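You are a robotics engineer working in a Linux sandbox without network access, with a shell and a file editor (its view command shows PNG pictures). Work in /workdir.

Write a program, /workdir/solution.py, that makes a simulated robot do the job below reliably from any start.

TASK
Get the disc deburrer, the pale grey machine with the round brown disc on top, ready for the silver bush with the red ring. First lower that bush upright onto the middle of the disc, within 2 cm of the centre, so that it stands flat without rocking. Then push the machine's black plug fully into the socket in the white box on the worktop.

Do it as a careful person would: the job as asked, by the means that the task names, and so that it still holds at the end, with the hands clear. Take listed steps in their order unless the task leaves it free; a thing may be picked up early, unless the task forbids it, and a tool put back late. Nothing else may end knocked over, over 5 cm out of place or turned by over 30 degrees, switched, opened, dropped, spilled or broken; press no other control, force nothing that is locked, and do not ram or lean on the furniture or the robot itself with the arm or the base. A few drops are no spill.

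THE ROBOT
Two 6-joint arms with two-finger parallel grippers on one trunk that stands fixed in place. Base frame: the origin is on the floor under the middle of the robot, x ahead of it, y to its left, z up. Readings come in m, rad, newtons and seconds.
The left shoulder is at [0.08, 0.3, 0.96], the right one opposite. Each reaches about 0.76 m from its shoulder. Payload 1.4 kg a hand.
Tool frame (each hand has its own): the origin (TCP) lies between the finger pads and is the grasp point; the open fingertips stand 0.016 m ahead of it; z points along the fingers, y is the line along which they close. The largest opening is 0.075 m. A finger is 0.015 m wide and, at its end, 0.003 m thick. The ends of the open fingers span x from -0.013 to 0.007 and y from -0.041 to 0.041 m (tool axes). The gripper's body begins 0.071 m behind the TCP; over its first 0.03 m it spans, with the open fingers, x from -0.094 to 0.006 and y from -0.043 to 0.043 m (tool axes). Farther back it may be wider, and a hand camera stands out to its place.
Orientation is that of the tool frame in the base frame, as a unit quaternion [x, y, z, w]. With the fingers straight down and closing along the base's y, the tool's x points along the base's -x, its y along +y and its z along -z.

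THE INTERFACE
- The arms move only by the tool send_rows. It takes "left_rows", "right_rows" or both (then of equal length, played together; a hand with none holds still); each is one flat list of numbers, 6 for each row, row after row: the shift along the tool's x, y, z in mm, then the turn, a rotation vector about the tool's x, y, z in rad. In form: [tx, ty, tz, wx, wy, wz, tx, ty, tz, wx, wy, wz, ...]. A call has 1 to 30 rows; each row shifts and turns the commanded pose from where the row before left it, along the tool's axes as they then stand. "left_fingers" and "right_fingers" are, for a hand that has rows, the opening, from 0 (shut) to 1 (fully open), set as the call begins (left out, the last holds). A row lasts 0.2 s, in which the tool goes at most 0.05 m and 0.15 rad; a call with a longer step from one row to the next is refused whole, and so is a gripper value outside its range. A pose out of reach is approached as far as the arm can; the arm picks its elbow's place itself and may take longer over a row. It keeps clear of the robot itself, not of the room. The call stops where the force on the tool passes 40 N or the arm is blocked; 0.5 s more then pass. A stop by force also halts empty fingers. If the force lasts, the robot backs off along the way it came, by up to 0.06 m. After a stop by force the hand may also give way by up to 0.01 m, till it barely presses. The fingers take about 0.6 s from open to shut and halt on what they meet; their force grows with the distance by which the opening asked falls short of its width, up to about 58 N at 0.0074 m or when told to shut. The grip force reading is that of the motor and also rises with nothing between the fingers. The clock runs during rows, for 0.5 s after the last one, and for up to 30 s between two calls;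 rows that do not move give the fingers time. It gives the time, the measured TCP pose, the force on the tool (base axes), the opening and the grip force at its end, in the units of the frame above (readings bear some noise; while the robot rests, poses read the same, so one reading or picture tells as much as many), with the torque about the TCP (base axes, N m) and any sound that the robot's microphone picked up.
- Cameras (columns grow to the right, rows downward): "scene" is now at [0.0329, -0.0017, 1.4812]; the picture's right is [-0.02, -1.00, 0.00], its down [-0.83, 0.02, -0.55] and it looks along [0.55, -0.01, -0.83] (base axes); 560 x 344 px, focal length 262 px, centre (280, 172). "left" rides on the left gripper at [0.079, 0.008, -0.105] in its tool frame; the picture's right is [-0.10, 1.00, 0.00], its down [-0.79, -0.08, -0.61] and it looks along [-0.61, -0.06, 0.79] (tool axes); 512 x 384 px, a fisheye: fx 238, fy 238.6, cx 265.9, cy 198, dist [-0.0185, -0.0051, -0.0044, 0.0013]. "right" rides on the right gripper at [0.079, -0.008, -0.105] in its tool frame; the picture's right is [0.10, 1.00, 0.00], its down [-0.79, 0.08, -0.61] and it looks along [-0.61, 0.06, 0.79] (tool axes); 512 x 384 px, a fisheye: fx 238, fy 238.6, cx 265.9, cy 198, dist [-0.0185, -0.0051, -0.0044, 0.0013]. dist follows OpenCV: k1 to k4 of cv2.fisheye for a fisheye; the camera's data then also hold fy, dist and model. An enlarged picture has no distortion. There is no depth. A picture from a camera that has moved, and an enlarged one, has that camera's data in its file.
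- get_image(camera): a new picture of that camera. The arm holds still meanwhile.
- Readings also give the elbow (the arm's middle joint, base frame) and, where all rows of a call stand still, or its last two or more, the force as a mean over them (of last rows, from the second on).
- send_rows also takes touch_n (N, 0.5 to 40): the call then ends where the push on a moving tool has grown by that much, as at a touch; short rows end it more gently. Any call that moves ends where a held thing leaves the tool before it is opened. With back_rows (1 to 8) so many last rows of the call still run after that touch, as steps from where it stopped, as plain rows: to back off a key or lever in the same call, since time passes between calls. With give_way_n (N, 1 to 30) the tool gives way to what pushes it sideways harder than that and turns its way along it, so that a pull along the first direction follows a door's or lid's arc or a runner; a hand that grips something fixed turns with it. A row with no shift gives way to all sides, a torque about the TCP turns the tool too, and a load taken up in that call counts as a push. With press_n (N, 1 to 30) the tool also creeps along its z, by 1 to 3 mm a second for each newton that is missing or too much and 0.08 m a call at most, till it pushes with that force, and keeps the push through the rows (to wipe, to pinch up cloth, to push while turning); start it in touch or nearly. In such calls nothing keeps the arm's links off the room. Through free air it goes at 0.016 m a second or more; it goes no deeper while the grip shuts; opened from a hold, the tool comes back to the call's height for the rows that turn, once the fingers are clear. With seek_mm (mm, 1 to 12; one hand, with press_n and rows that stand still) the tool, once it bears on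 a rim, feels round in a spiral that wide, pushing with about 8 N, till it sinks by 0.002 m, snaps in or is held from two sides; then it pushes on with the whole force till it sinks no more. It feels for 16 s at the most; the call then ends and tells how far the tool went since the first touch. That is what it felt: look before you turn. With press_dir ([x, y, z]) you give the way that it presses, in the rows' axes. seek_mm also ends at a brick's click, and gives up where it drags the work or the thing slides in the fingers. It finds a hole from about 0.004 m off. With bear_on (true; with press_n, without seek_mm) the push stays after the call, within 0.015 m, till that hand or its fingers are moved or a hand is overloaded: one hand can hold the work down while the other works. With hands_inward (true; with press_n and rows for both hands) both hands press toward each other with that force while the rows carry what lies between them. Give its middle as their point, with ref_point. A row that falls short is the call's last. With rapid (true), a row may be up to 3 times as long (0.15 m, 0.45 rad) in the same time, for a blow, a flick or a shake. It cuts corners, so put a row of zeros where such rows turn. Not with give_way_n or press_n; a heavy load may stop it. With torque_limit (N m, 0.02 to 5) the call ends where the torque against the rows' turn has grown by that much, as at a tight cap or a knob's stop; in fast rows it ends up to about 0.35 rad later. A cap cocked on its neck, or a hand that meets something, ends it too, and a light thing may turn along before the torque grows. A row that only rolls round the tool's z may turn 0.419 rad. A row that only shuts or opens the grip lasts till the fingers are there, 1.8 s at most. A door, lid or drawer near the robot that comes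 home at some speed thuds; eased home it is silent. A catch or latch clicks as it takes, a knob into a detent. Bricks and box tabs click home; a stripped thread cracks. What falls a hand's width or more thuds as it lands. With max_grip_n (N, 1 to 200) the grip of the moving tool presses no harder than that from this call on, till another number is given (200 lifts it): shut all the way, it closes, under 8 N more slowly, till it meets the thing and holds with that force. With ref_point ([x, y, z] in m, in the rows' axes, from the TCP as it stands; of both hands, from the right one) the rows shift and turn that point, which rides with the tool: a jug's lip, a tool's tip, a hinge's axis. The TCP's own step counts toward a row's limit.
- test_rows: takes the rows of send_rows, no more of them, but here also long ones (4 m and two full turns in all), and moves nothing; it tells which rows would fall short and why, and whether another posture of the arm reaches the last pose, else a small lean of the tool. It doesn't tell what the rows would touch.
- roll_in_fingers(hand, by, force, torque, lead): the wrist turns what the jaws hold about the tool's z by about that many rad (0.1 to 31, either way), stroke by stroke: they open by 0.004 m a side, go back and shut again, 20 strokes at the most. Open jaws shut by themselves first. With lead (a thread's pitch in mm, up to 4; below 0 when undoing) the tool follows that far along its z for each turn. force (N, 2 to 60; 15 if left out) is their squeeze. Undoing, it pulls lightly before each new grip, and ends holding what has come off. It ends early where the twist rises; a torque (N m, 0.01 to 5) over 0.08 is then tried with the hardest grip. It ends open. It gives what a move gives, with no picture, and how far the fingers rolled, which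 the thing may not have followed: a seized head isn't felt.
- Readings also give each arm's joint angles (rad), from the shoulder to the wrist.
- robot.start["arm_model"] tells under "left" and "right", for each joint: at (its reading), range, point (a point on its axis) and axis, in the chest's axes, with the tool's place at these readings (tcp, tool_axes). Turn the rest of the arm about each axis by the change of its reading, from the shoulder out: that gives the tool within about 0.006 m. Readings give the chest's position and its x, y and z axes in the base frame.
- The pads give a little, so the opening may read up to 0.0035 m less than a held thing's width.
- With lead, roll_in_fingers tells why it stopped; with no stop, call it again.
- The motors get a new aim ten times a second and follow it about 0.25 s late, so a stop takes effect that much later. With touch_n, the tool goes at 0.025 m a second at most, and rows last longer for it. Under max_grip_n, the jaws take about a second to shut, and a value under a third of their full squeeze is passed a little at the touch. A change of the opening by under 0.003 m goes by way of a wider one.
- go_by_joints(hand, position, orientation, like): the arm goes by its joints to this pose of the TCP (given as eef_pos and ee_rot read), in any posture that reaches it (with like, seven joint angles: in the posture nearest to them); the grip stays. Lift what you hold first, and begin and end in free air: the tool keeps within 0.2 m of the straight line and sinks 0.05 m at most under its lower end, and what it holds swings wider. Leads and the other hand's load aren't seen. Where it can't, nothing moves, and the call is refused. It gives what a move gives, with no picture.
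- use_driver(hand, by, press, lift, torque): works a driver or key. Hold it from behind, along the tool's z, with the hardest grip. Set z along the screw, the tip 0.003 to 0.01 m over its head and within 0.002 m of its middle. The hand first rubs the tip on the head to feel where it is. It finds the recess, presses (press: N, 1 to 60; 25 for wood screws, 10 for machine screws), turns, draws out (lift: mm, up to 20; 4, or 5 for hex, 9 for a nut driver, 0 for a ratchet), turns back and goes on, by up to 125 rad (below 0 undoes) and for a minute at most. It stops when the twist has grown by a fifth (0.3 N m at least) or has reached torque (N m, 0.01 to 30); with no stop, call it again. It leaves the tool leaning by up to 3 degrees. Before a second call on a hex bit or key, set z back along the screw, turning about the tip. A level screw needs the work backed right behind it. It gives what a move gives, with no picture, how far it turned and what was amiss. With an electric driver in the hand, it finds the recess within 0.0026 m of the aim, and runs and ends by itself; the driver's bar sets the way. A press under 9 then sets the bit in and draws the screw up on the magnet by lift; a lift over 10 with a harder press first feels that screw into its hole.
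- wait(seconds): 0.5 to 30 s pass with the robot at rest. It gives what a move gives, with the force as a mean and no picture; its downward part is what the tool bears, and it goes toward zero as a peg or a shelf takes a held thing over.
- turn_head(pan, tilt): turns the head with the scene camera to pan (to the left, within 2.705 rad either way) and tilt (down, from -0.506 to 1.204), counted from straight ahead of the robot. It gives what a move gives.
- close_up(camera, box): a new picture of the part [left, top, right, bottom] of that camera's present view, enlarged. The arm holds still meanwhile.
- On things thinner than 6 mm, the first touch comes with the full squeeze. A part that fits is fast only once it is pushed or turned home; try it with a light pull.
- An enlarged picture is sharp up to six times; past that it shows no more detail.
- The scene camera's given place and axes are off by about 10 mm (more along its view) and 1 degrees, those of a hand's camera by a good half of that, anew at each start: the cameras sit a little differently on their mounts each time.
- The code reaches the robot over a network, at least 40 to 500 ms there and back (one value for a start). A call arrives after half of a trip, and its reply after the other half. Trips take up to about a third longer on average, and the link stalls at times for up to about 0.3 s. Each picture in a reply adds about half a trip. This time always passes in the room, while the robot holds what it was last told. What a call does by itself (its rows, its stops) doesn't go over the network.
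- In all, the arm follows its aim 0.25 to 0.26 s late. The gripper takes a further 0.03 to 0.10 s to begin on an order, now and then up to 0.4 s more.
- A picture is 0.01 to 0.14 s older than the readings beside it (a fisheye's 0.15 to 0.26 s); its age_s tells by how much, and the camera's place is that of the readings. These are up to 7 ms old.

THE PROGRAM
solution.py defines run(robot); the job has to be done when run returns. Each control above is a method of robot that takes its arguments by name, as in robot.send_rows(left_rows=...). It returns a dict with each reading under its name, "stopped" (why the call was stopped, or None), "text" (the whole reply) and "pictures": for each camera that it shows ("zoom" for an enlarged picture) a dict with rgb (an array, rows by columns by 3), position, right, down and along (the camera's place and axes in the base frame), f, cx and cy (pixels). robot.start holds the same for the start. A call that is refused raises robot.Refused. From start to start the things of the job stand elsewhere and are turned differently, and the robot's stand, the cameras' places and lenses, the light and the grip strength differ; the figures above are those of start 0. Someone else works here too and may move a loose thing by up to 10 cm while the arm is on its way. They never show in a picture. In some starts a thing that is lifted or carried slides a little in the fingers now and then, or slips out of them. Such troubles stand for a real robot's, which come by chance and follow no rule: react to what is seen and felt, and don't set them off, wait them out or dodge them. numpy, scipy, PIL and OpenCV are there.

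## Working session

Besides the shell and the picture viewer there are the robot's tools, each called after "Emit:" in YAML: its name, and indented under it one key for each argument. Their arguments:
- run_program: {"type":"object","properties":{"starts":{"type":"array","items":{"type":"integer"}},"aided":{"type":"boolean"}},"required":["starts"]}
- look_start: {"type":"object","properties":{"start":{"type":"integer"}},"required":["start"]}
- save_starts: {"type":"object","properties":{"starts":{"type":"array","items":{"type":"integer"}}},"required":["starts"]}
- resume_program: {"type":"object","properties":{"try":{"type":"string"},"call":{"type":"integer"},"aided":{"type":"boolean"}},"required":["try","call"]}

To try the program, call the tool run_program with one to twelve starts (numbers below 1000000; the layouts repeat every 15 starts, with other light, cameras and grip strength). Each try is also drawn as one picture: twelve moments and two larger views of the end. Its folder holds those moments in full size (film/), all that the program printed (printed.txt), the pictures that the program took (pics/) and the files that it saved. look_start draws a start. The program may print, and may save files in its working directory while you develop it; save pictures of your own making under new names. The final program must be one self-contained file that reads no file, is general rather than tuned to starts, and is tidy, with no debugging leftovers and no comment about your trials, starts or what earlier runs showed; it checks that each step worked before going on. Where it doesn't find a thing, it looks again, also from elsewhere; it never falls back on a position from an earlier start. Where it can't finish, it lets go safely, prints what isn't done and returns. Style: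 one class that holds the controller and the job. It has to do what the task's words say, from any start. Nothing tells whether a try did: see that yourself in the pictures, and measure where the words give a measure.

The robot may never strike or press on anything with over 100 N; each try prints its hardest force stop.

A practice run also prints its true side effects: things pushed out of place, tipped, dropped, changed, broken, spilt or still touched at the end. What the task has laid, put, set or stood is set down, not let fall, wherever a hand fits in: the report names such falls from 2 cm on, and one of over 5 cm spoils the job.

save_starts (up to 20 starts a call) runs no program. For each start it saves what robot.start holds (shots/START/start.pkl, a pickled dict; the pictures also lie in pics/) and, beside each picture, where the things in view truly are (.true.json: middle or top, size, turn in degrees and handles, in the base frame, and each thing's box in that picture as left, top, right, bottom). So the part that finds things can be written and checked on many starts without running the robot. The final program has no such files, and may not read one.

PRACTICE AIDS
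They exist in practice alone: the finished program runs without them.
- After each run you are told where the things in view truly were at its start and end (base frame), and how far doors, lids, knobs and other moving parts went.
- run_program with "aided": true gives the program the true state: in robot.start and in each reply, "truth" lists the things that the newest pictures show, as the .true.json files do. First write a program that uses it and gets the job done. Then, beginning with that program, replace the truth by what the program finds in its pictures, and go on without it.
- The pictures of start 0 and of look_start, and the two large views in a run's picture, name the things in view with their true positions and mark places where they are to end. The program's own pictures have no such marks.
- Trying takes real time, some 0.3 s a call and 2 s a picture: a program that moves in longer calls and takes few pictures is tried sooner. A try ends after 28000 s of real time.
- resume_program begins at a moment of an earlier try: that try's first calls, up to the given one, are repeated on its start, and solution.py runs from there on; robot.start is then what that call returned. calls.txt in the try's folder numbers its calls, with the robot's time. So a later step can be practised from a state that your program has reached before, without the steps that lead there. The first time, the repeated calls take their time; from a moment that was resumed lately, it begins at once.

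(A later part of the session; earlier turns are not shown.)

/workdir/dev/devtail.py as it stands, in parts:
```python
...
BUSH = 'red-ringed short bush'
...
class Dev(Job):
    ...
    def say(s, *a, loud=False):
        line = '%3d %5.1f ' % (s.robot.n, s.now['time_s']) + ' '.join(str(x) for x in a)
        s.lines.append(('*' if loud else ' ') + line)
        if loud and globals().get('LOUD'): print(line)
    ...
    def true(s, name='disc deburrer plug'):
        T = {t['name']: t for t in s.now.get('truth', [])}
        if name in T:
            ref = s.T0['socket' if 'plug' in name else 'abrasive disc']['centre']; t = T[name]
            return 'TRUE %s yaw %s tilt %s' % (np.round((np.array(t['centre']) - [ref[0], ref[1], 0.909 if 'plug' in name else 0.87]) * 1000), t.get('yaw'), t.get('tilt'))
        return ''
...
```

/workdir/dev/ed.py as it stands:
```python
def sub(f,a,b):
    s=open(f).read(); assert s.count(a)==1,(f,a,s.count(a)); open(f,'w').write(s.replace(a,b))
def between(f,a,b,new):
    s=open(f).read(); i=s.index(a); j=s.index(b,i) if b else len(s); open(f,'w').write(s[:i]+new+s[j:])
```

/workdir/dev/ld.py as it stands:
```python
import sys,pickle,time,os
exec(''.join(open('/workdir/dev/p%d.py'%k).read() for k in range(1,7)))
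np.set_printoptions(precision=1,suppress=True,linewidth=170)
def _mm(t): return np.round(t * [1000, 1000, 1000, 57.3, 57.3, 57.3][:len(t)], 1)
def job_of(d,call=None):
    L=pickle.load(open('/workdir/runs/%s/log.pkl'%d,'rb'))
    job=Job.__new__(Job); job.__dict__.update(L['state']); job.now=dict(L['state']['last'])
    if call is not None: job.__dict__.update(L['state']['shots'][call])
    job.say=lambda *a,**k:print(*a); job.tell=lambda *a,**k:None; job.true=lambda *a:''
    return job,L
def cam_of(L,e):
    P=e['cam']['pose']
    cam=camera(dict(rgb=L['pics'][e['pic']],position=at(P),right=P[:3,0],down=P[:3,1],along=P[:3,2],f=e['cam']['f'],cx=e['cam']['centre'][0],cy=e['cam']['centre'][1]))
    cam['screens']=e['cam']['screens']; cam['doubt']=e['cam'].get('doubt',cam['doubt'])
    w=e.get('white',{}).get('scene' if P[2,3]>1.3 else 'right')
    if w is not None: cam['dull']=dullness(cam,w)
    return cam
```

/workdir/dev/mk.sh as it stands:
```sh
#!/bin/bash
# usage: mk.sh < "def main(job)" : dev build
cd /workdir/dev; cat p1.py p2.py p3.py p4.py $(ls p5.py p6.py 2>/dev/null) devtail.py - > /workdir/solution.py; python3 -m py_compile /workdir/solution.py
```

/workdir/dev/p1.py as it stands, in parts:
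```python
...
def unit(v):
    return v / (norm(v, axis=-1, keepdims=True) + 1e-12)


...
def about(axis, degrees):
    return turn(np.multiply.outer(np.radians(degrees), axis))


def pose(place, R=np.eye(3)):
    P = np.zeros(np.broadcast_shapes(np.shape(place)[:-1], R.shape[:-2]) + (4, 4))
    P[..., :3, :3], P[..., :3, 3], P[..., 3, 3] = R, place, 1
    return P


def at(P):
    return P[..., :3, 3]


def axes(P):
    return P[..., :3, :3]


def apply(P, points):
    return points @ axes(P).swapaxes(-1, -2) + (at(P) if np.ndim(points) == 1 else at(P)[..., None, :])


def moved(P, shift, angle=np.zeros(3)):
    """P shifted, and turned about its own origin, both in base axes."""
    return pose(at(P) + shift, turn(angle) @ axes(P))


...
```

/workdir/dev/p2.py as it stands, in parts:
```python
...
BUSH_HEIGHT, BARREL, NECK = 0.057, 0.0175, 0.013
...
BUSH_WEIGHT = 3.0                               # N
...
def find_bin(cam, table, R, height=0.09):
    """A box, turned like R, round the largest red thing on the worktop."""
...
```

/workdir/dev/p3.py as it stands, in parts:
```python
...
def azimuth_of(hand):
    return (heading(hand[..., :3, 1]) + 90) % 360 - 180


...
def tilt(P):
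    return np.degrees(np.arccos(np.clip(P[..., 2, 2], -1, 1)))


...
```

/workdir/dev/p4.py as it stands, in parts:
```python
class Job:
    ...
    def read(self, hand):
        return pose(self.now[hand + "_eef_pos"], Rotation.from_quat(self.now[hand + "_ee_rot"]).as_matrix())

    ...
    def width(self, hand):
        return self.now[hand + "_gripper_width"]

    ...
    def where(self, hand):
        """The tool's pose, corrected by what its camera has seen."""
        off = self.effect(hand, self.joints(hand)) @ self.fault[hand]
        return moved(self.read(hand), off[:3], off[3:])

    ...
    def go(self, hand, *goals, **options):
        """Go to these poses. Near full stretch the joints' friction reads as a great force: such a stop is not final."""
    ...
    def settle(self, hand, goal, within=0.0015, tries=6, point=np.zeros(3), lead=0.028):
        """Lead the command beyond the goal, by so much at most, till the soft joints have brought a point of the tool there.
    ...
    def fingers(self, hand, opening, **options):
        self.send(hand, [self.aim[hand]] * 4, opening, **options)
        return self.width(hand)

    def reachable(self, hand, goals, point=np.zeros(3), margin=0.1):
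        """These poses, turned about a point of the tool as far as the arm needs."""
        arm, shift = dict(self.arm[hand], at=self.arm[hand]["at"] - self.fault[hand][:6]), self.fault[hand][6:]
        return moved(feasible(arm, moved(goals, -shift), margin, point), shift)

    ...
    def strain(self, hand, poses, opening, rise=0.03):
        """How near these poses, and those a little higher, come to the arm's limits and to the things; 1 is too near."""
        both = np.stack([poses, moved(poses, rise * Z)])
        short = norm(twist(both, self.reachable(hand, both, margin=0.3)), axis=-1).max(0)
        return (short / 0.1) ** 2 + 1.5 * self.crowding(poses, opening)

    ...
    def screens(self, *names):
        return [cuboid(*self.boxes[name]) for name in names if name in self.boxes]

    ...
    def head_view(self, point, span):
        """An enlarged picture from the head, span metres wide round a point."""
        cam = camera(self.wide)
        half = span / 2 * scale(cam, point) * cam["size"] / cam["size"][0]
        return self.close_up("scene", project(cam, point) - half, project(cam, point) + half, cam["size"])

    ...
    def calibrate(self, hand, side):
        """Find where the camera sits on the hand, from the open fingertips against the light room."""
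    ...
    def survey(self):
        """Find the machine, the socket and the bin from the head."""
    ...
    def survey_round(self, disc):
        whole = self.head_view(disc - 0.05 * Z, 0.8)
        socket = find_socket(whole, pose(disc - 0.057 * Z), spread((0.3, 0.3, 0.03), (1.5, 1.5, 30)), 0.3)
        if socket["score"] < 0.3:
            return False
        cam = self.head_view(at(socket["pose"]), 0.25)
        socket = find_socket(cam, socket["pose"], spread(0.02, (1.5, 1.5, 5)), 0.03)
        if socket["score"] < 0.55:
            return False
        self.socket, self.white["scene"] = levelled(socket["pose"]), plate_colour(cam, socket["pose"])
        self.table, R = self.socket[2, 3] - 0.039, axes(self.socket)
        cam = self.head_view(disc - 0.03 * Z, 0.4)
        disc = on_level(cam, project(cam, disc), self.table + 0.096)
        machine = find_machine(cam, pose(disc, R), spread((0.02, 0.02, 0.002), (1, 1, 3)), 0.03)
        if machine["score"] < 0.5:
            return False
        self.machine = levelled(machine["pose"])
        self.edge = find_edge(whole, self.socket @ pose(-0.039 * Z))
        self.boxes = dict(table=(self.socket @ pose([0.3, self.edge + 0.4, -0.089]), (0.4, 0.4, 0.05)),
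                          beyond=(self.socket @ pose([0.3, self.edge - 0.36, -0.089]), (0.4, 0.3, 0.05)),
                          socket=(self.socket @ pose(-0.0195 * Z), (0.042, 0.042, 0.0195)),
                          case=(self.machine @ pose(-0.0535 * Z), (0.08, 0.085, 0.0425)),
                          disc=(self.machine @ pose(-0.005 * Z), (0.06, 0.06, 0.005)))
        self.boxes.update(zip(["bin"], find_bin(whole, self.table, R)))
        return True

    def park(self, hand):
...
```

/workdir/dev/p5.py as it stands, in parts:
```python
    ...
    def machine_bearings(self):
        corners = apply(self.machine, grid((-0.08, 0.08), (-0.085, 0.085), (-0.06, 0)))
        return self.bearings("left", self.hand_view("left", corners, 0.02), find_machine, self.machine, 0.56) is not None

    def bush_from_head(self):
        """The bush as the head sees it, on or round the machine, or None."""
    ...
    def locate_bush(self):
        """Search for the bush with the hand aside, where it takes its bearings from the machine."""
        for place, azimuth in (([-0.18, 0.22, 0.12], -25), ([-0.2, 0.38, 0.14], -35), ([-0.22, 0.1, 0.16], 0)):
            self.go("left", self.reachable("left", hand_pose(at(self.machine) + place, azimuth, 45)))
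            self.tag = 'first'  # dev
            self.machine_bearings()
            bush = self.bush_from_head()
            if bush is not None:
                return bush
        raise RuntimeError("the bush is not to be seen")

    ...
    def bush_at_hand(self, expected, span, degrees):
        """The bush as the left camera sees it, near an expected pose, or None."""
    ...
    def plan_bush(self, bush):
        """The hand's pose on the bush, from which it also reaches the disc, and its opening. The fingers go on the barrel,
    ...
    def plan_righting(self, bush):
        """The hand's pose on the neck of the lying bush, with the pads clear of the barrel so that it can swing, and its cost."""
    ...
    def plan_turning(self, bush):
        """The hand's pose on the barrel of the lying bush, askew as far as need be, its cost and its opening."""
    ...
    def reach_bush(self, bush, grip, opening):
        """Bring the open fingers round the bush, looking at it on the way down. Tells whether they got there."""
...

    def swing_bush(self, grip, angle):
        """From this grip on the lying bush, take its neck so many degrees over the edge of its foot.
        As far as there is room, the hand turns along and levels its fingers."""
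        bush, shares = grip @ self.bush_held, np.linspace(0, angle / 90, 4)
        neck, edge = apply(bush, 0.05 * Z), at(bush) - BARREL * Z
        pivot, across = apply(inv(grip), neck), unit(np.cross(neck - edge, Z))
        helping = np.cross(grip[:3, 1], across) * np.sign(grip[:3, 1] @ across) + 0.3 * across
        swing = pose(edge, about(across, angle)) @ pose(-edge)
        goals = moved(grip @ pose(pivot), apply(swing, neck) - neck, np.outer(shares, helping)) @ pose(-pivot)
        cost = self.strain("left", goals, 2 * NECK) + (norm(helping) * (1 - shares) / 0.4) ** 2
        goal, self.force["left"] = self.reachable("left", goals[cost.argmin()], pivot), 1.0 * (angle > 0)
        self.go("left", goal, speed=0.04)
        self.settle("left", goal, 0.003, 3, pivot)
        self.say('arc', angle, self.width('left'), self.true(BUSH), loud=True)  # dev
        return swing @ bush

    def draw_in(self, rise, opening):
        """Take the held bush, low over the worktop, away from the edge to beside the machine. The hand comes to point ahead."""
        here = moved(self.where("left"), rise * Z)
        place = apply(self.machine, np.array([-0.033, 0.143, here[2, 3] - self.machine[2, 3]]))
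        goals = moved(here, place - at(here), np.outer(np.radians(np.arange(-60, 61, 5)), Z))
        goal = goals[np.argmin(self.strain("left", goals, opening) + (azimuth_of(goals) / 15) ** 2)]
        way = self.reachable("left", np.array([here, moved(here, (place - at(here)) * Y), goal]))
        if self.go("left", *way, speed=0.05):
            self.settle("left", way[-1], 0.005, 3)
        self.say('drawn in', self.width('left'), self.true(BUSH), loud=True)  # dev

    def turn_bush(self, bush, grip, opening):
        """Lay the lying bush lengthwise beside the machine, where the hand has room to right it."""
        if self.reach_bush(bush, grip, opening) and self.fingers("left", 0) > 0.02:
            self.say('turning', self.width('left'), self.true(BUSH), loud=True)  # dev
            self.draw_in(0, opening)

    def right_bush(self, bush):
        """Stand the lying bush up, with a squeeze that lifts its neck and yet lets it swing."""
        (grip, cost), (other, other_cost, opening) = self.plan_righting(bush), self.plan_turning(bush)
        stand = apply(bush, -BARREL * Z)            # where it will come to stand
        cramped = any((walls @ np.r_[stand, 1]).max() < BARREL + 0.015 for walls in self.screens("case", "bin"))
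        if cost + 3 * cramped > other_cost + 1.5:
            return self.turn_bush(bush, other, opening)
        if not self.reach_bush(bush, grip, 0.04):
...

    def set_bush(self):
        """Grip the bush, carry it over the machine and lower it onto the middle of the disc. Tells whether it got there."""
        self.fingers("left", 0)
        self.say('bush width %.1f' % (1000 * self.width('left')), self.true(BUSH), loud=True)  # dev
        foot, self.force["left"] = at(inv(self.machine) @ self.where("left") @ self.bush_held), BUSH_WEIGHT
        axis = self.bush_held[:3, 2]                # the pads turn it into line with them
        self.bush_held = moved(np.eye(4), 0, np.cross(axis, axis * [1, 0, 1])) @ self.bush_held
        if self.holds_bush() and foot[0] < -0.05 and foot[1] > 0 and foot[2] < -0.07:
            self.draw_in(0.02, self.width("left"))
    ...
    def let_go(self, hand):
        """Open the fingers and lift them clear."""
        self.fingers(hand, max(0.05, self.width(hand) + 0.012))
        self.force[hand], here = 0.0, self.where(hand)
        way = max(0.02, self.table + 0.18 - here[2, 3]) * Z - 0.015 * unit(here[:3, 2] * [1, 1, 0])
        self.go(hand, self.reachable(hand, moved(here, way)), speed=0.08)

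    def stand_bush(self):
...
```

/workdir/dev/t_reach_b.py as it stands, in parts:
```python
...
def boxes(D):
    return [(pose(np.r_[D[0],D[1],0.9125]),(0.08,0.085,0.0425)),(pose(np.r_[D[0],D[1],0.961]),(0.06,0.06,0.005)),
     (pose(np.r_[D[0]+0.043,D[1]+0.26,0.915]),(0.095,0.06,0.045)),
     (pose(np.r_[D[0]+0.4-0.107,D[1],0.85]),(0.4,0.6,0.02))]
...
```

View /workdir/dev/t.png

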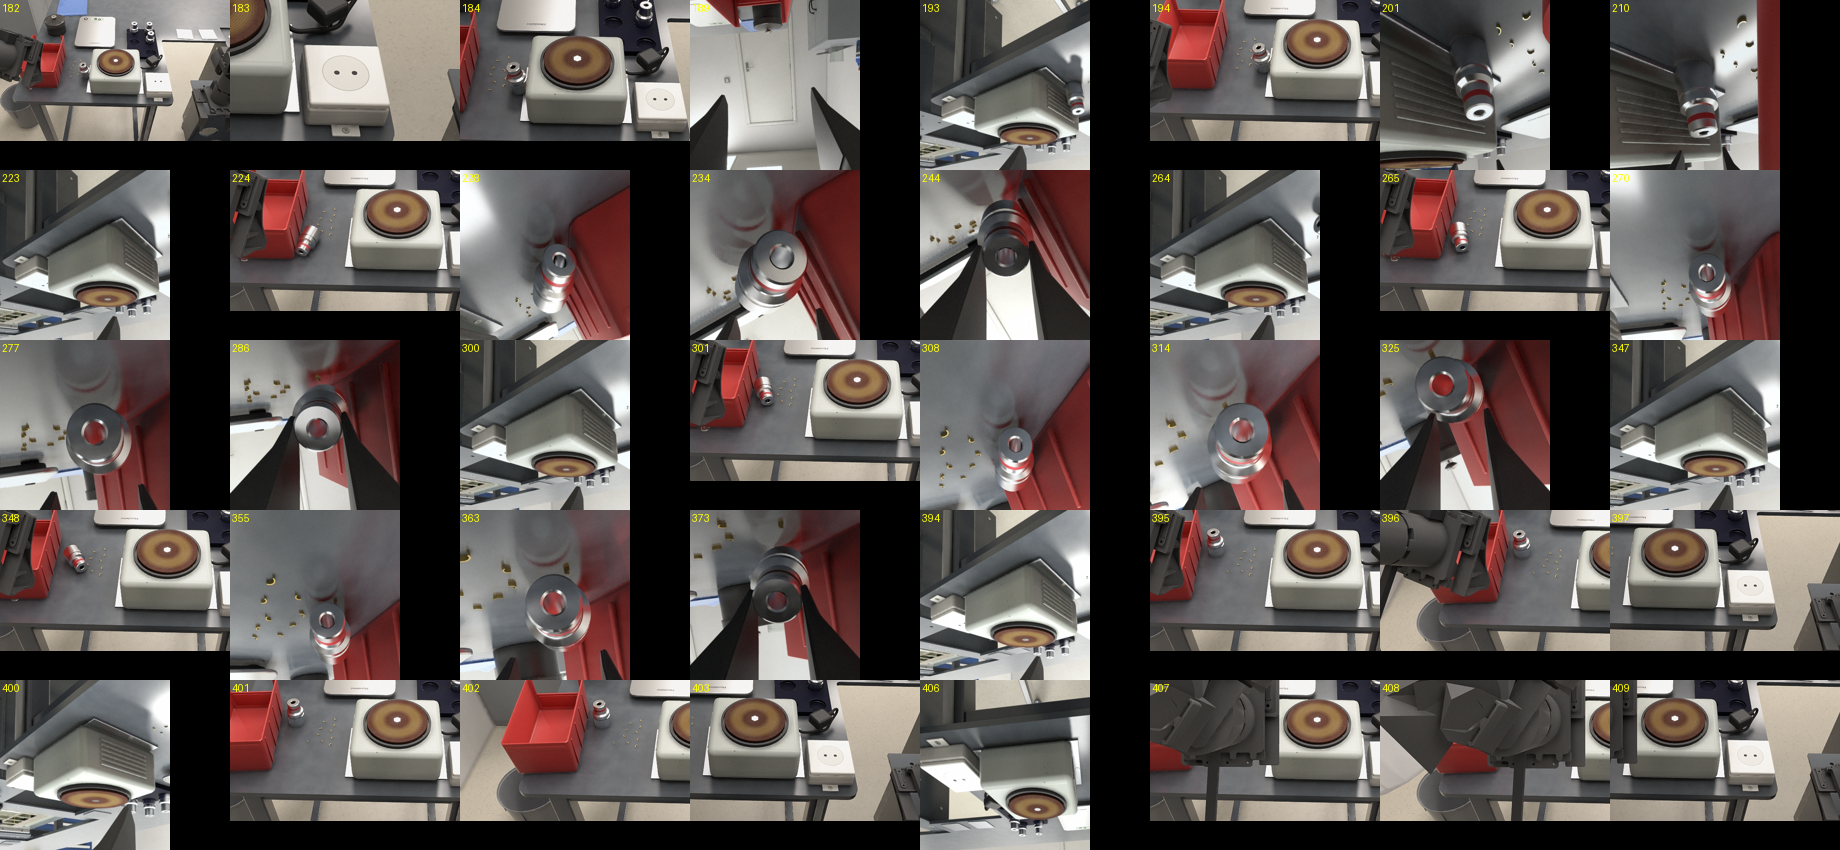

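```bash
cd /workdir; grep -H "SEND left.*left the tool" runs/0[4-8]*/lines.txt | sed 's/: the commanded.*//; s/; the commanded.*//; s/runs.//; s/.lines.txt//' | cut -c1-120; echo; for d in runs/07[69]_* runs/080_*; do echo $d $(grep -c "bush width" $d/lines.txt) $(grep "bush width" $d/lines.txt | awk '{print $5}' | tr '\n' ' '); done | column -c 200
```

```text
047_start1:* 28  44.9 SEND left False stopped in row 12 (left hand): the held thing left the tool
047_start1:* 46  78.5 SEND left False stopped in row 12 (left hand): the held thing left the tool
047_start2:* 25  32.6 SEND left False stopped in row 12 (left hand): the held thing left the tool
048_start13:* 68 101.7 SEND left False stopped in row 11 (left hand): the held thing left the tool
049_start11:* 27  44.7 SEND left False stopped in row 14 (left hand): the held thing left the tool
049_start13:* 40  61.5 SEND left False stopped in row 13 (left hand): the held thing left the tool
049_start3:* 27  41.4 SEND left False stopped in row 13 (left hand): the held thing left the tool
049_start8:* 27  39.9 SEND left False stopped in row 11 (left hand): the held thing left the tool
055_start11:* 61 106.6 SEND left False stopped in row 4 (left hand): the held thing left the tool
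056_start11:* 71 122.6 SEND left False stopped in row 1 (left hand): the held thing left the tool
057_start11:* 46  83.6 SEND left False stopped in row 4 (left hand): the held thing left the tool
057_start11:* 87 170.1 SEND left False stopped in row 4 (left hand): the held thing left the tool
074_start31:* 27  41.3 SEND left False stopped in row 11 (left hand): the held thing left the tool
074_start36:* 29  45.4 SEND left False stopped in row 11 (left hand): the held thing left the tool
074_start40:* 28  41.0 SEND left False stopped in row 13 (left hand): the held thing left the tool
074_start40:* 56  83.0 SEND left False stopped in row 11 (left hand): the held thing left the tool
074_start43:* 28  46.6 SEND left False stopped in row 12 (left hand): the held thing left the tool
076_start26:* 82 129.2 SEND left False stopped in row 6 (left hand): the held thing left the tool
076_start55:* 29  39.8 SEND left False stopped in row 12 (left hand): the held thing left the tool
077_start101:* 32  47.3 SEND left False stopped in row 12 (left hand): the held thing left the tool
077_start101:*129 216.2 SEND left False stopped in row 10 (left hand): the held thing left the tool
077_start101:*152 256.3 SEND left False stopped in row 13 (left hand): the held thing left the tool
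077_start41:* 33  50.1 SEND left False stopped in row 10 (left hand): the held thing left the tool
077_start41:* 56  86.3 SEND left False stopped in row 12 (left hand): the held thing left the tool
077_start60:* 30  53.3 SEND left False stopped in row 12 (left hand): the held thing left the tool
079_start210:* 35  49.7 SEND left False stopped in row 18 (left hand): the held thing left the tool
079_start221:* 29  48.0 SEND left False stopped in row 12 (left hand): the held thing left the tool
079_start221:* 83 152.6 SEND left False stopped in row 4 (left hand): the held thing left the tool
079_start222:* 33  46.4 SEND left False stopped in row 12 (left hand): the held thing left the tool
080_start225:* 35  60.7 SEND left False stopped in row 10 (left hand): the held thing left the tool
080_start230:* 31  48.2 SEND left False stopped in row 17 (left hand): the held thing left the tool
080_start230:* 55  85.9 SEND left False stopped in row 12 (left hand): the held thing left the tool
080_start231:* 30  43.2 SEND left False stopped in row 13 (left hand): the held thing left the tool
080_start237:* 34  62.4 SEND left False stopped in row 24 (left hand): the held thing left the tool
088_start257:* 37 342.9 SEND left False stopped in row 12 (left hand): the held thing left the tool
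088_start257:* 63 392.3 SEND left False stopped in row 5 (left hand): the held thing left the tool
088_start257:*134 532.7 SEND left False stopped in row 9 (left hand): the held thing left the tool
bash: column: command not found
```

```bash
cd /workdir; sed -n 1,200p runs/088_start257/lines.txt | cut -c1-200 | sed -n 1,75p
```

```text
  15 302.2 bearings left True 0.78 0.97 [-23.9  17.1  -4.9   0.1   1.7  -0.3]
* 16 302.2 bush from head [ 15.4 115.8 -97.9] TRUE [ 13. 111.  31.] yaw -107.0 tilt 9
* 16 302.2 plan bush 1.73 [0.05, -45.0, 55.0, 0.0]
  20 316.9 settle left 0.7 2 [ 0.3 -0.3 -0.6 -0.3 -0.1 -0.4] lead [ 5.2 -4.  -0.7 -0.1 -0.8 -0.7]
  22 318.4 bush 0.76 1.00
  22 318.4 bush shift [ 1.   3.2 10.6] tilt 10.1 TRUE [ 13. 111.  31.] yaw -107.0 tilt 9
  24 322.1 settle left 2.6 2 [-0.  -1.6  2.1 -0.1 -0.1 -0.3] lead [ 4.5 -0.2 -2.5  0.2 -0.1 -0.3]
  29 329.5 settle left 1.0 4 [ 0.8 -0.4  0.4 -0.  -0.2 -0.1] lead [ 3.3 -1.  -3.8  0.4  0.2 -0.4]
  31 331.0 bush 0.58 1.00
  31 331.0 bush shift [ 0.4  0.9 -0.5] tilt 9.3 TRUE [ 13. 111.  31.] yaw -107.0 tilt 9
  31 331.0 settle left 1.2 0 [ 0.4 -1.   0.5 -0.  -0.2 -0.1] lead [ 3.3 -1.2 -3.4  0.4  0.2 -0.4]
  33 335.0 settle left 4.6 2 [ 1.4 -0.4  4.4 -0.1 -0.3 -0.1] lead [ 3.  -1.4 -7.8  0.4  0.2 -0.4]
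  35 337.8 settle left 1.3 2 [-1.3 -0.2  0.2  0.2  0.4 -0.1] lead [ 3.9 -0.5 -7.2  0.1 -0.3 -0.4]
* 36 339.7 bush width 25.1 TRUE [ 14. 110.  33.] yaw -105.0 tilt 5
* 37 342.9 SEND left False stopped in row 12 (left hand): the held thing left the tool; the commanded pose is no []
* 37 342.9 failed 0.0 TRUE [-15. 179.  17.] yaw 74.0 tilt 91
  42 353.8 bearings left True 0.79 1.00 [-1.3 -2.1 -0.1 -0.1  0.  -0.4]
* 43 353.8 bush from head [ 12.8 173.9 -80.3] TRUE [-15. 179.  17.] yaw 74.0 tilt 91
* 43 353.8 plan righting 8.15 [np.float64(364.5437307168705), np.int64(20), np.int64(60), np.int64(25)]
* 43 353.8 plan turning 6.93 [np.float64(374.5437307168705), np.int64(30), np.int64(55), np.int64(10)]
  45 365.6 settle left 4.9 0 [ 0.3  0.6  4.9 -0.4 -0.2 -0.4] lead [-0.1 -0.6 -4.8  0.4  0.2  0.4]
  47 367.1 bush 0.67 1.00
  47 367.1 bush shift [0.9 3.6 5.4] tilt 89.7 TRUE [-15. 179.  17.] yaw 74.0 tilt 91
  48 369.1 settle left 2.2 1 [-0.4 -1.3 -1.8 -0.2 -0.2  0. ] lead [ 0.5  0.8 -2.9  0.7  0.4  0.4]
  50 372.4 settle left 1.2 1 [ 0.6 -0.8 -0.7 -0.2 -0.1 -0.3] lead [ 0.1  1.2 -3.8  0.4  0.6 -0.1]
  52 373.9 bush 0.57 1.00
  52 373.9 bush shift [-0.8  2.6 -0. ] tilt 89.9 TRUE [-15. 179.  17.] yaw 74.0 tilt 91
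  53 375.9 settle left 4.5 1 [-1.2 -0.7 -4.3  0.2  0.5 -0.3] lead [1.3 1.8 0.6 0.2 0.2 0.2]
  55 378.9 settle left 2.4 2 [ 0.1  0.5  2.4 -0.1 -0.3 -0.1] lead [-0.8  2.3 -6.4  0.3  1.   0.1]
  57 381.8 settle left 1.5 2 [-1.5  0.2 -0.3  0.1  0.4  0. ] lead [ 0.9  2.9 -5.3  0.3  0.8  0.2]
  60 387.6 settle left 2.1 1 [ 0.9 -1.3  1.3 -0.2 -0.2 -0.2] lead [ 4.3  1.6  8.2 -0.1 -1.2  0.5]
* 60 387.6 arc 25 0.0257 TRUE [ -1. 185.  27.] yaw 101.0 tilt 69
  62 389.1 bush 0.33 0.82
* 63 392.3 SEND left False stopped in row 5 (left hand): the held thing left the tool; the commanded pose is now []
  65 394.9 settle left 1.7 2 [-0.3  0.7  1.5 -0.1  0.1  0.1] lead [ 1.6  0.4 -3.7 -0.2  0.1  0.1]
* 65 394.9 arc 45 0.0249 TRUE [ -5. 175.  18.] yaw 109.0 tilt 90
  69 401.3 settle left 0.7 3 [ 0.1 -0.4  0.7 -0.   0.2 -0. ] lead [-1.5  0.8 -8.3  0.   0.6 -0.3]
* 69 401.3 arc 62 0.0249 TRUE [ -5. 175.  18.] yaw 109.0 tilt 90
  72 406.3 settle left 0.5 2 [-0.3 -0.4 -0.1 -0.1  0.5 -0.1] lead [ 0.   1.7 -5.5  0.4  0.7  0. ]
* 72 406.3 arc 76 0.0249 TRUE [ -5. 175.  18.] yaw 109.0 tilt 90
  75 411.1 settle left 1.5 2 [ 0.1  0.   1.5 -0.1 -0.1 -0.2] lead [ 0.4  1.2 -8.   0.3  1.1  0.1]
* 75 411.1 arc 88 0.0249 TRUE [ -5. 175.  18.] yaw 109.0 tilt 90
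* 75 411.1 failed 0.0249 TRUE [ -5. 175.  18.] yaw 109.0 tilt 90
  80 423.8 bearings left True 0.79 1.00 [ 0.9  0.1 -0.2  0.  -0.1 -0. ]
* 81 423.8 bush from head [ 22.4 187.7 -80.3] TRUE [ -5. 175.  18.] yaw 109.0 tilt 90
* 81 423.8 plan righting 0.39 [np.float64(19.226116694953703), np.int64(0), np.int64(60), np.int64(5)]
* 81 423.8 plan turning 3.95 [np.float64(37.2261166949537), np.int64(18), np.int64(50), np.int64(10)]
  84 437.3 settle left 1.9 1 [ 1.   0.1  1.6  0.2 -0.4  0.2] lead [-1.5 -0.  -7.4  0.3  0.8 -0.1]
  86 438.8 bush 0.62 1.00
  86 438.8 bush shift [-0.3  1.6  4.9] tilt 88.4 TRUE [ -5. 175.  18.] yaw 109.0 tilt 90
  88 442.1 settle left 6.2 2 [-1.1 -0.5 -6.   0.4  0.6  0. ] lead [ 1.   0.4  4.7 -0.5 -0.5 -0.3]
  90 445.3 settle left 2.0 1 [-0.3 -0.2  2.  -0.2 -0.2  0.3] lead [-0.8  2.2 -7.5  0.5  0.7 -0.4]
  92 446.8 bush 0.48 1.00
  92 446.8 bush shift [ 0.5  2.9 -0.4] tilt 89.0 TRUE [ -5. 175.  18.] yaw 109.0 tilt 90
  93 448.8 settle left 1.2 1 [-0.2 -1.2 -0.   0.  -0.1 -0.1] lead [-0.6  3.4 -6.7  0.4  0.7 -0.1]
  95 451.7 settle left 0.4 2 [-0.1  0.4  0.2  0.1  0.3 -0.2] lead [-0.1  1.8 -6.6  0.1  0.5 -0.1]
  97 454.6 settle left 1.0 2 [ 0.9  0.2  0.5 -0.1 -0.1  0.1] lead [-0.9  1.6 -7.   0.3  0.8 -0.2]
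  99 459.1 settle left 1.8 0 [-1.7 -0.5 -0.1  0.5 -0.2 -0. ] lead [ 5.6  0.1  6.8 -0.8 -1.2  0.2]
* 99 459.1 arc 25 0.0255 TRUE [  4. 180.  31.] yaw 108.0 tilt 79
 101 460.9 bush 0.44 0.76
 103 464.7 settle left 2.0 1 [ 0.2 -0.6  1.9 -0.3 -0.2 -0.2] lead [ 5.1  3.2  3.9  0.4 -1.   0.6]
*103 464.7 arc 45 0.0255 TRUE [ 18. 184.  38.] yaw 106.0 tilt 65
 105 467.8 settle left 2.3 1 [ 0.4 -0.2  2.2 -0.2 -0.5  0. ] lead [ 6.9  3.9  4.7  0.5 -1.5  1. ]
*105 467.8 arc 62 0.0255 TRUE [ 31. 189.  39.] yaw 105.0 tilt 57
 107 470.6 settle left 1.5 1 [-0.5 -1.2  0.7 -0.1  0.2 -0.1] lead [ 5.8  4.1  5.1  0.2 -1.2  0.6]
*107 470.6 arc 76 0.0255 TRUE [ 41. 192.  36.] yaw 104.0 tilt 53
 109 473.5 settle left 2.1 1 [-1.3 -1.6 -0.3 -0.   0.1 -0.2] lead [ 7.5  4.3  6.5 -0.1 -1.5  0.7]
*109 473.5 arc 88 0.0255 TRUE [ 50. 195.  32.] yaw 104.0 tilt 51
*109 473.5 failed 0.0255 TRUE [ 50. 195.  32.] yaw 104.0 tilt 51
 114 485.2 bearings left True 0.78 1.00 [-0.3  0.1 -0.1  0.1  0.  -0. ]
*115 485.2 bush from head [ 66.8 206.4 -80.7] TRUE [ 39. 194.  18.] yaw 111.0 tilt 90
*115 485.2 plan righting 8.56 [np.float64(30.607904053995014), np.int64(10), np.int64(55), np.int64(20)]
*115 485.2 plan turning 114.11 [np.float64(50.607904053995014), np.int64(30), np.int64(60), np.int64(0)]
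 119 505.8 settle left 1.7 1 [ 0.4  0.3  1.6 -0.1 -0.1  0.1] lead [-0.7 -1.5 -5.7  0.2  0.7 -0.1]
 121 507.7 bush 0.64 1.00
```

```bash
cd /workdir/dev
python3 - <<'E'
from ed import *
between('p5.py','''    def swing_bush(self, grip, angle):''','''    def set_bush(self):''','''    def swing_bush(self, grip, angle):
        """From this grip on the lying bush, take its neck so many degrees over the edge of its foot. As far as there is room,
        the hand turns along and levels its fingers. Gives the pose that the bush should have, or None if the hand was stopped."""
        bush, shares = grip @ self.bush_held, np.linspace(0, angle / 90, 4)
        neck, edge = apply(bush, 0.05 * Z), at(bush) - BARREL * Z
        pivot, across = apply(inv(grip), neck), unit(np.cross(neck - edge, Z))
        helping = np.cross(grip[:3, 1], across) * np.sign(grip[:3, 1] @ across) + 0.3 * across
        swing = pose(edge, about(across, angle)) @ pose(-edge)
        goals = moved(grip @ pose(pivot), apply(swing, neck) - neck, np.outer(shares, helping)) @ pose(-pivot)
        cost = self.strain("left", goals, 2 * NECK) + (norm(helping) * (1 - shares) / 0.4) ** 2
        goal, self.force["left"] = self.reachable("left", goals[cost.argmin()], pivot), 1.0 * (angle > 0)
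        if self.go("left", goal, speed=0.04):
            self.settle("left", goal, 0.003, 3, pivot)
            self.say('arc', angle, self.width('left'), self.true(BUSH), loud=True)  # dev
            return swing @ bush

    def draw_in(self, rise, opening):
        """Take the held bush, low over the worktop, to the free place beside the machine. The hand comes to point ahead."""
        here, middle = moved(self.where("left"), rise * Z), pose(apply(self.bush_held, BUSH_HEIGHT / 2 * Z))
        shift = (apply(self.machine, np.array([-0.03, 0.143, 0])) - at(here @ middle)) * [1, 1, 0]
        goals = moved(here @ middle, shift, np.outer(np.radians(np.arange(-60, 61, 5)), Z)) @ inv(middle)
        goal = goals[np.argmin(self.strain("left", goals, opening) + (azimuth_of(goals) / 15) ** 2)]
        way = self.reachable("left", np.array([here, moved(here, shift * Y), goal]))
        if self.go("left", *way, speed=0.05):
            self.settle("left", way[-1], 0.005, 3)
        self.say('drawn in', self.width('left'), self.true(BUSH), loud=True)  # dev

    def turn_bush(self, bush, grip, opening):
        """Lay the lying bush lengthwise beside the machine, where the hand has room to right it."""
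        if self.reach_bush(bush, grip, opening) and self.fingers("left", 0) > 0.02:
            self.say('turning', self.width('left'), self.true(BUSH), loud=True)  # dev
            self.draw_in(0, opening)

    def cramped(self, bush):
        """Whether the lying bush, or the place where it would come to stand, is close to the machine or the bin."""
        ends = np.c_[apply(bush, np.outer((-BARREL, BUSH_HEIGHT), Z)), np.ones(2)]
        return any((ends @ walls.T).max(1).min() < BARREL + 0.015 for walls in self.screens("case", "bin"))

    def right_bush(self, bush):
        """Stand the lying bush up, with a squeeze that lifts its neck and yet lets it swing; or first give it room for that."""
        (grip, cost), (other, other_cost, opening) = self.plan_righting(bush), self.plan_turning(bush)
        if self.cramped(bush) or cost > other_cost + 1.5:
            return self.turn_bush(bush, *((other, opening) if other_cost < cost + 0.5 else (grip, 0.04)))
        if not self.reach_bush(bush, grip, 0.04):
            return
        grip, opening = self.where("left"), 2 * NECK - 0.0009
        for _ in range(4):
            self.fingers("left", opening)
            self.tag = 'swung'  # dev
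            swung = self.swing_bush(grip, 25)
            if swung is None:
                return
            seen = self.bush_at_hand(swung, 0.012, 25)
            if seen is None or tilt(seen) < 81:
                for angle in (45, 62, 76, 88):
                    if self.swing_bush(grip, angle) is None:
                        break
                return
            opening += 0.00025 * np.sign(seen[2, 3] - self.table - BARREL - 0.008)
            self.swing_bush(grip, 0)
            self.fingers("left", 0.032)

''')
sub('p5.py','''            self.machine_bearings()
            bush = self.bush_from_head()
''','''            self.machine_bearings()
            if place[1] > 0.3:                      # from here the hand does not hide the bin, which may have been shifted
                self.note_bin(self.head_view(at(self.machine) + 0.1 * Y, 0.7))
            bush = self.bush_from_head()
''')
sub('p4.py','''        self.boxes.update(zip(["bin"], find_bin(whole, self.table, R)))
        return True
''','''        self.note_bin(whole)
        return True

    def note_bin(self, cam):
        self.boxes.update(zip(["bin"], find_bin(cam, self.table, axes(self.socket))))
''')
E
cat > t_lie.py <<'E'
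exec(open('/workdir/dev/ld.py').read())
job,L=job_of('080_start222',30); job.say=lambda *a,**k:None
job.tried=[]
for x in (-0.07,-0.02,0.04):
  for y in (0.112,0.143,0.178):
    s=''
    for hd in range(0,360,45):
        R=about(Z,hd)@about(Y,90)
        mid=apply(job.machine,np.array([x,y,job.table+BARREL-job.machine[2,3]]))
        b=pose(mid,R)@pose(-0.025*Z)
        ends=np.c_[apply(b,np.outer((0,0.057),Z)),np.ones(2)]
        if any((ends@w.T).max(1).min()<0.008 for w in job.screens('case','bin')): s+='      --       '; continue
        (g,c),(o,oc,op)=job.plan_righting(b),job.plan_turning(b)
        cr=job.cramped(b)
        act='R' if not(cr or c>oc+1.5) else 'Tb' if oc<c+0.5 else 'Tn'
        s+=' %2s%5.1f/%5.1f |'%(act,min(c,99),min(oc,99))
    print('%4d %4d'%(x*1000,y*1000),s,flush=True)
E
time python3 t_lie.py
```

```text
 -70  112  Tb  1.8/  1.5 | Tn  1.3/  3.4 |      --        Tn  0.2/  0.9 | Tn  0.4/  2.9 | Tb 12.5/  2.5 |      --             --       
 -70  143   R  0.2/  0.6 | Tn  0.3/  1.4 | Tb  1.3/  0.7 | Tb  0.2/  0.6 |  R  0.2/  0.6 | Tb  0.8/  1.1 | Tb  0.5/  0.8 |  R  0.7/  0.6 |
 -70  178  Tb  1.5/  0.6 |      --        Tb  2.3/  1.6 |  R  0.2/  1.3 | Tb  0.2/  0.7 | Tb  0.2/  0.6 | Tn  0.4/  1.7 |  R  1.0/  0.9 |
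 -20  112  Tn  1.8/  4.6 | Tn  2.9/  6.0 |      --        Tn  0.5/  3.6 | Tn  1.7/  4.5 |      --             --             --       
 -20  143   R  0.3/  0.6 | Tn  1.4/  2.5 | Tb  1.8/  1.4 | Tb  1.8/  1.2 |  R  0.2/  0.6 | Tb  2.5/  1.9 | Tb  2.6/  2.3 | Tn  0.9/  2.1 |
 -20  178  Tn  1.9/  4.9 |      --             --             --        Tn  1.2/  5.1 | Tn  0.4/  3.9 |      --        Tn  3.0/  4.0 |
  40  112  Tn  2.0/  5.7 | Tn  8.0/ 13.5 |      --        Tn  0.7/  5.6 | Tn  1.7/  5.6 |      --             --             --       
  40  143   R  0.7/  0.7 | Tb  7.4/  4.0 | Tn  4.1/ 11.2 | Tb  3.4/  2.0 |  R  0.2/  0.7 | Tb  3.0/  2.5 | Tn  4.7/  9.7 | Tb  2.9/  2.8 |
  40  178  Tn  2.3/  5.9 |      --             --             --        Tn  1.7/  6.0 | Tn  2.4/ 14.0 |      --        Tn  4.1/ 11.6 |
real	0m31.563s
user	0m29.816s
sys	0m1.516s
```

```bash
cd /workdir/dev; cat > exp_t.py <<'E'
CAP=430
def main(job):
    c=job.T0[BUSH]['centre']; rng=np.random.default_rng(int(c[0]*1e4+c[1]*1e7)%9973)
    job.survey(); job.calibrate('left',1)
    for _ in range(3):
        b=job.locate_bush()
        if job.reach_bush(b,*job.plan_bush(b)): break
        job.let_go('left')
    job.fingers('left',0); job.force['left']=BUSH_WEIGHT
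    job.draw_in(0.02,0.035)
    h=job.where('left'); side=rng.choice([-1,1])
    g=moved(h,[rng.uniform(0,0.05),side*rng.uniform(0.005,0.018),0.02],np.radians([-side*rng.uniform(8,25),rng.uniform(-8,22),0]))
    job.go('left',job.reachable('left',g),speed=0.08); job.fingers('left',0.05); job.let_go('left'); job.tried=[]
    job.say('STAGED',side,loud=True)
    job.stand_bush(); print('stands')
E
bash mk.sh < exp_t.py
```

```text
(no output)
```

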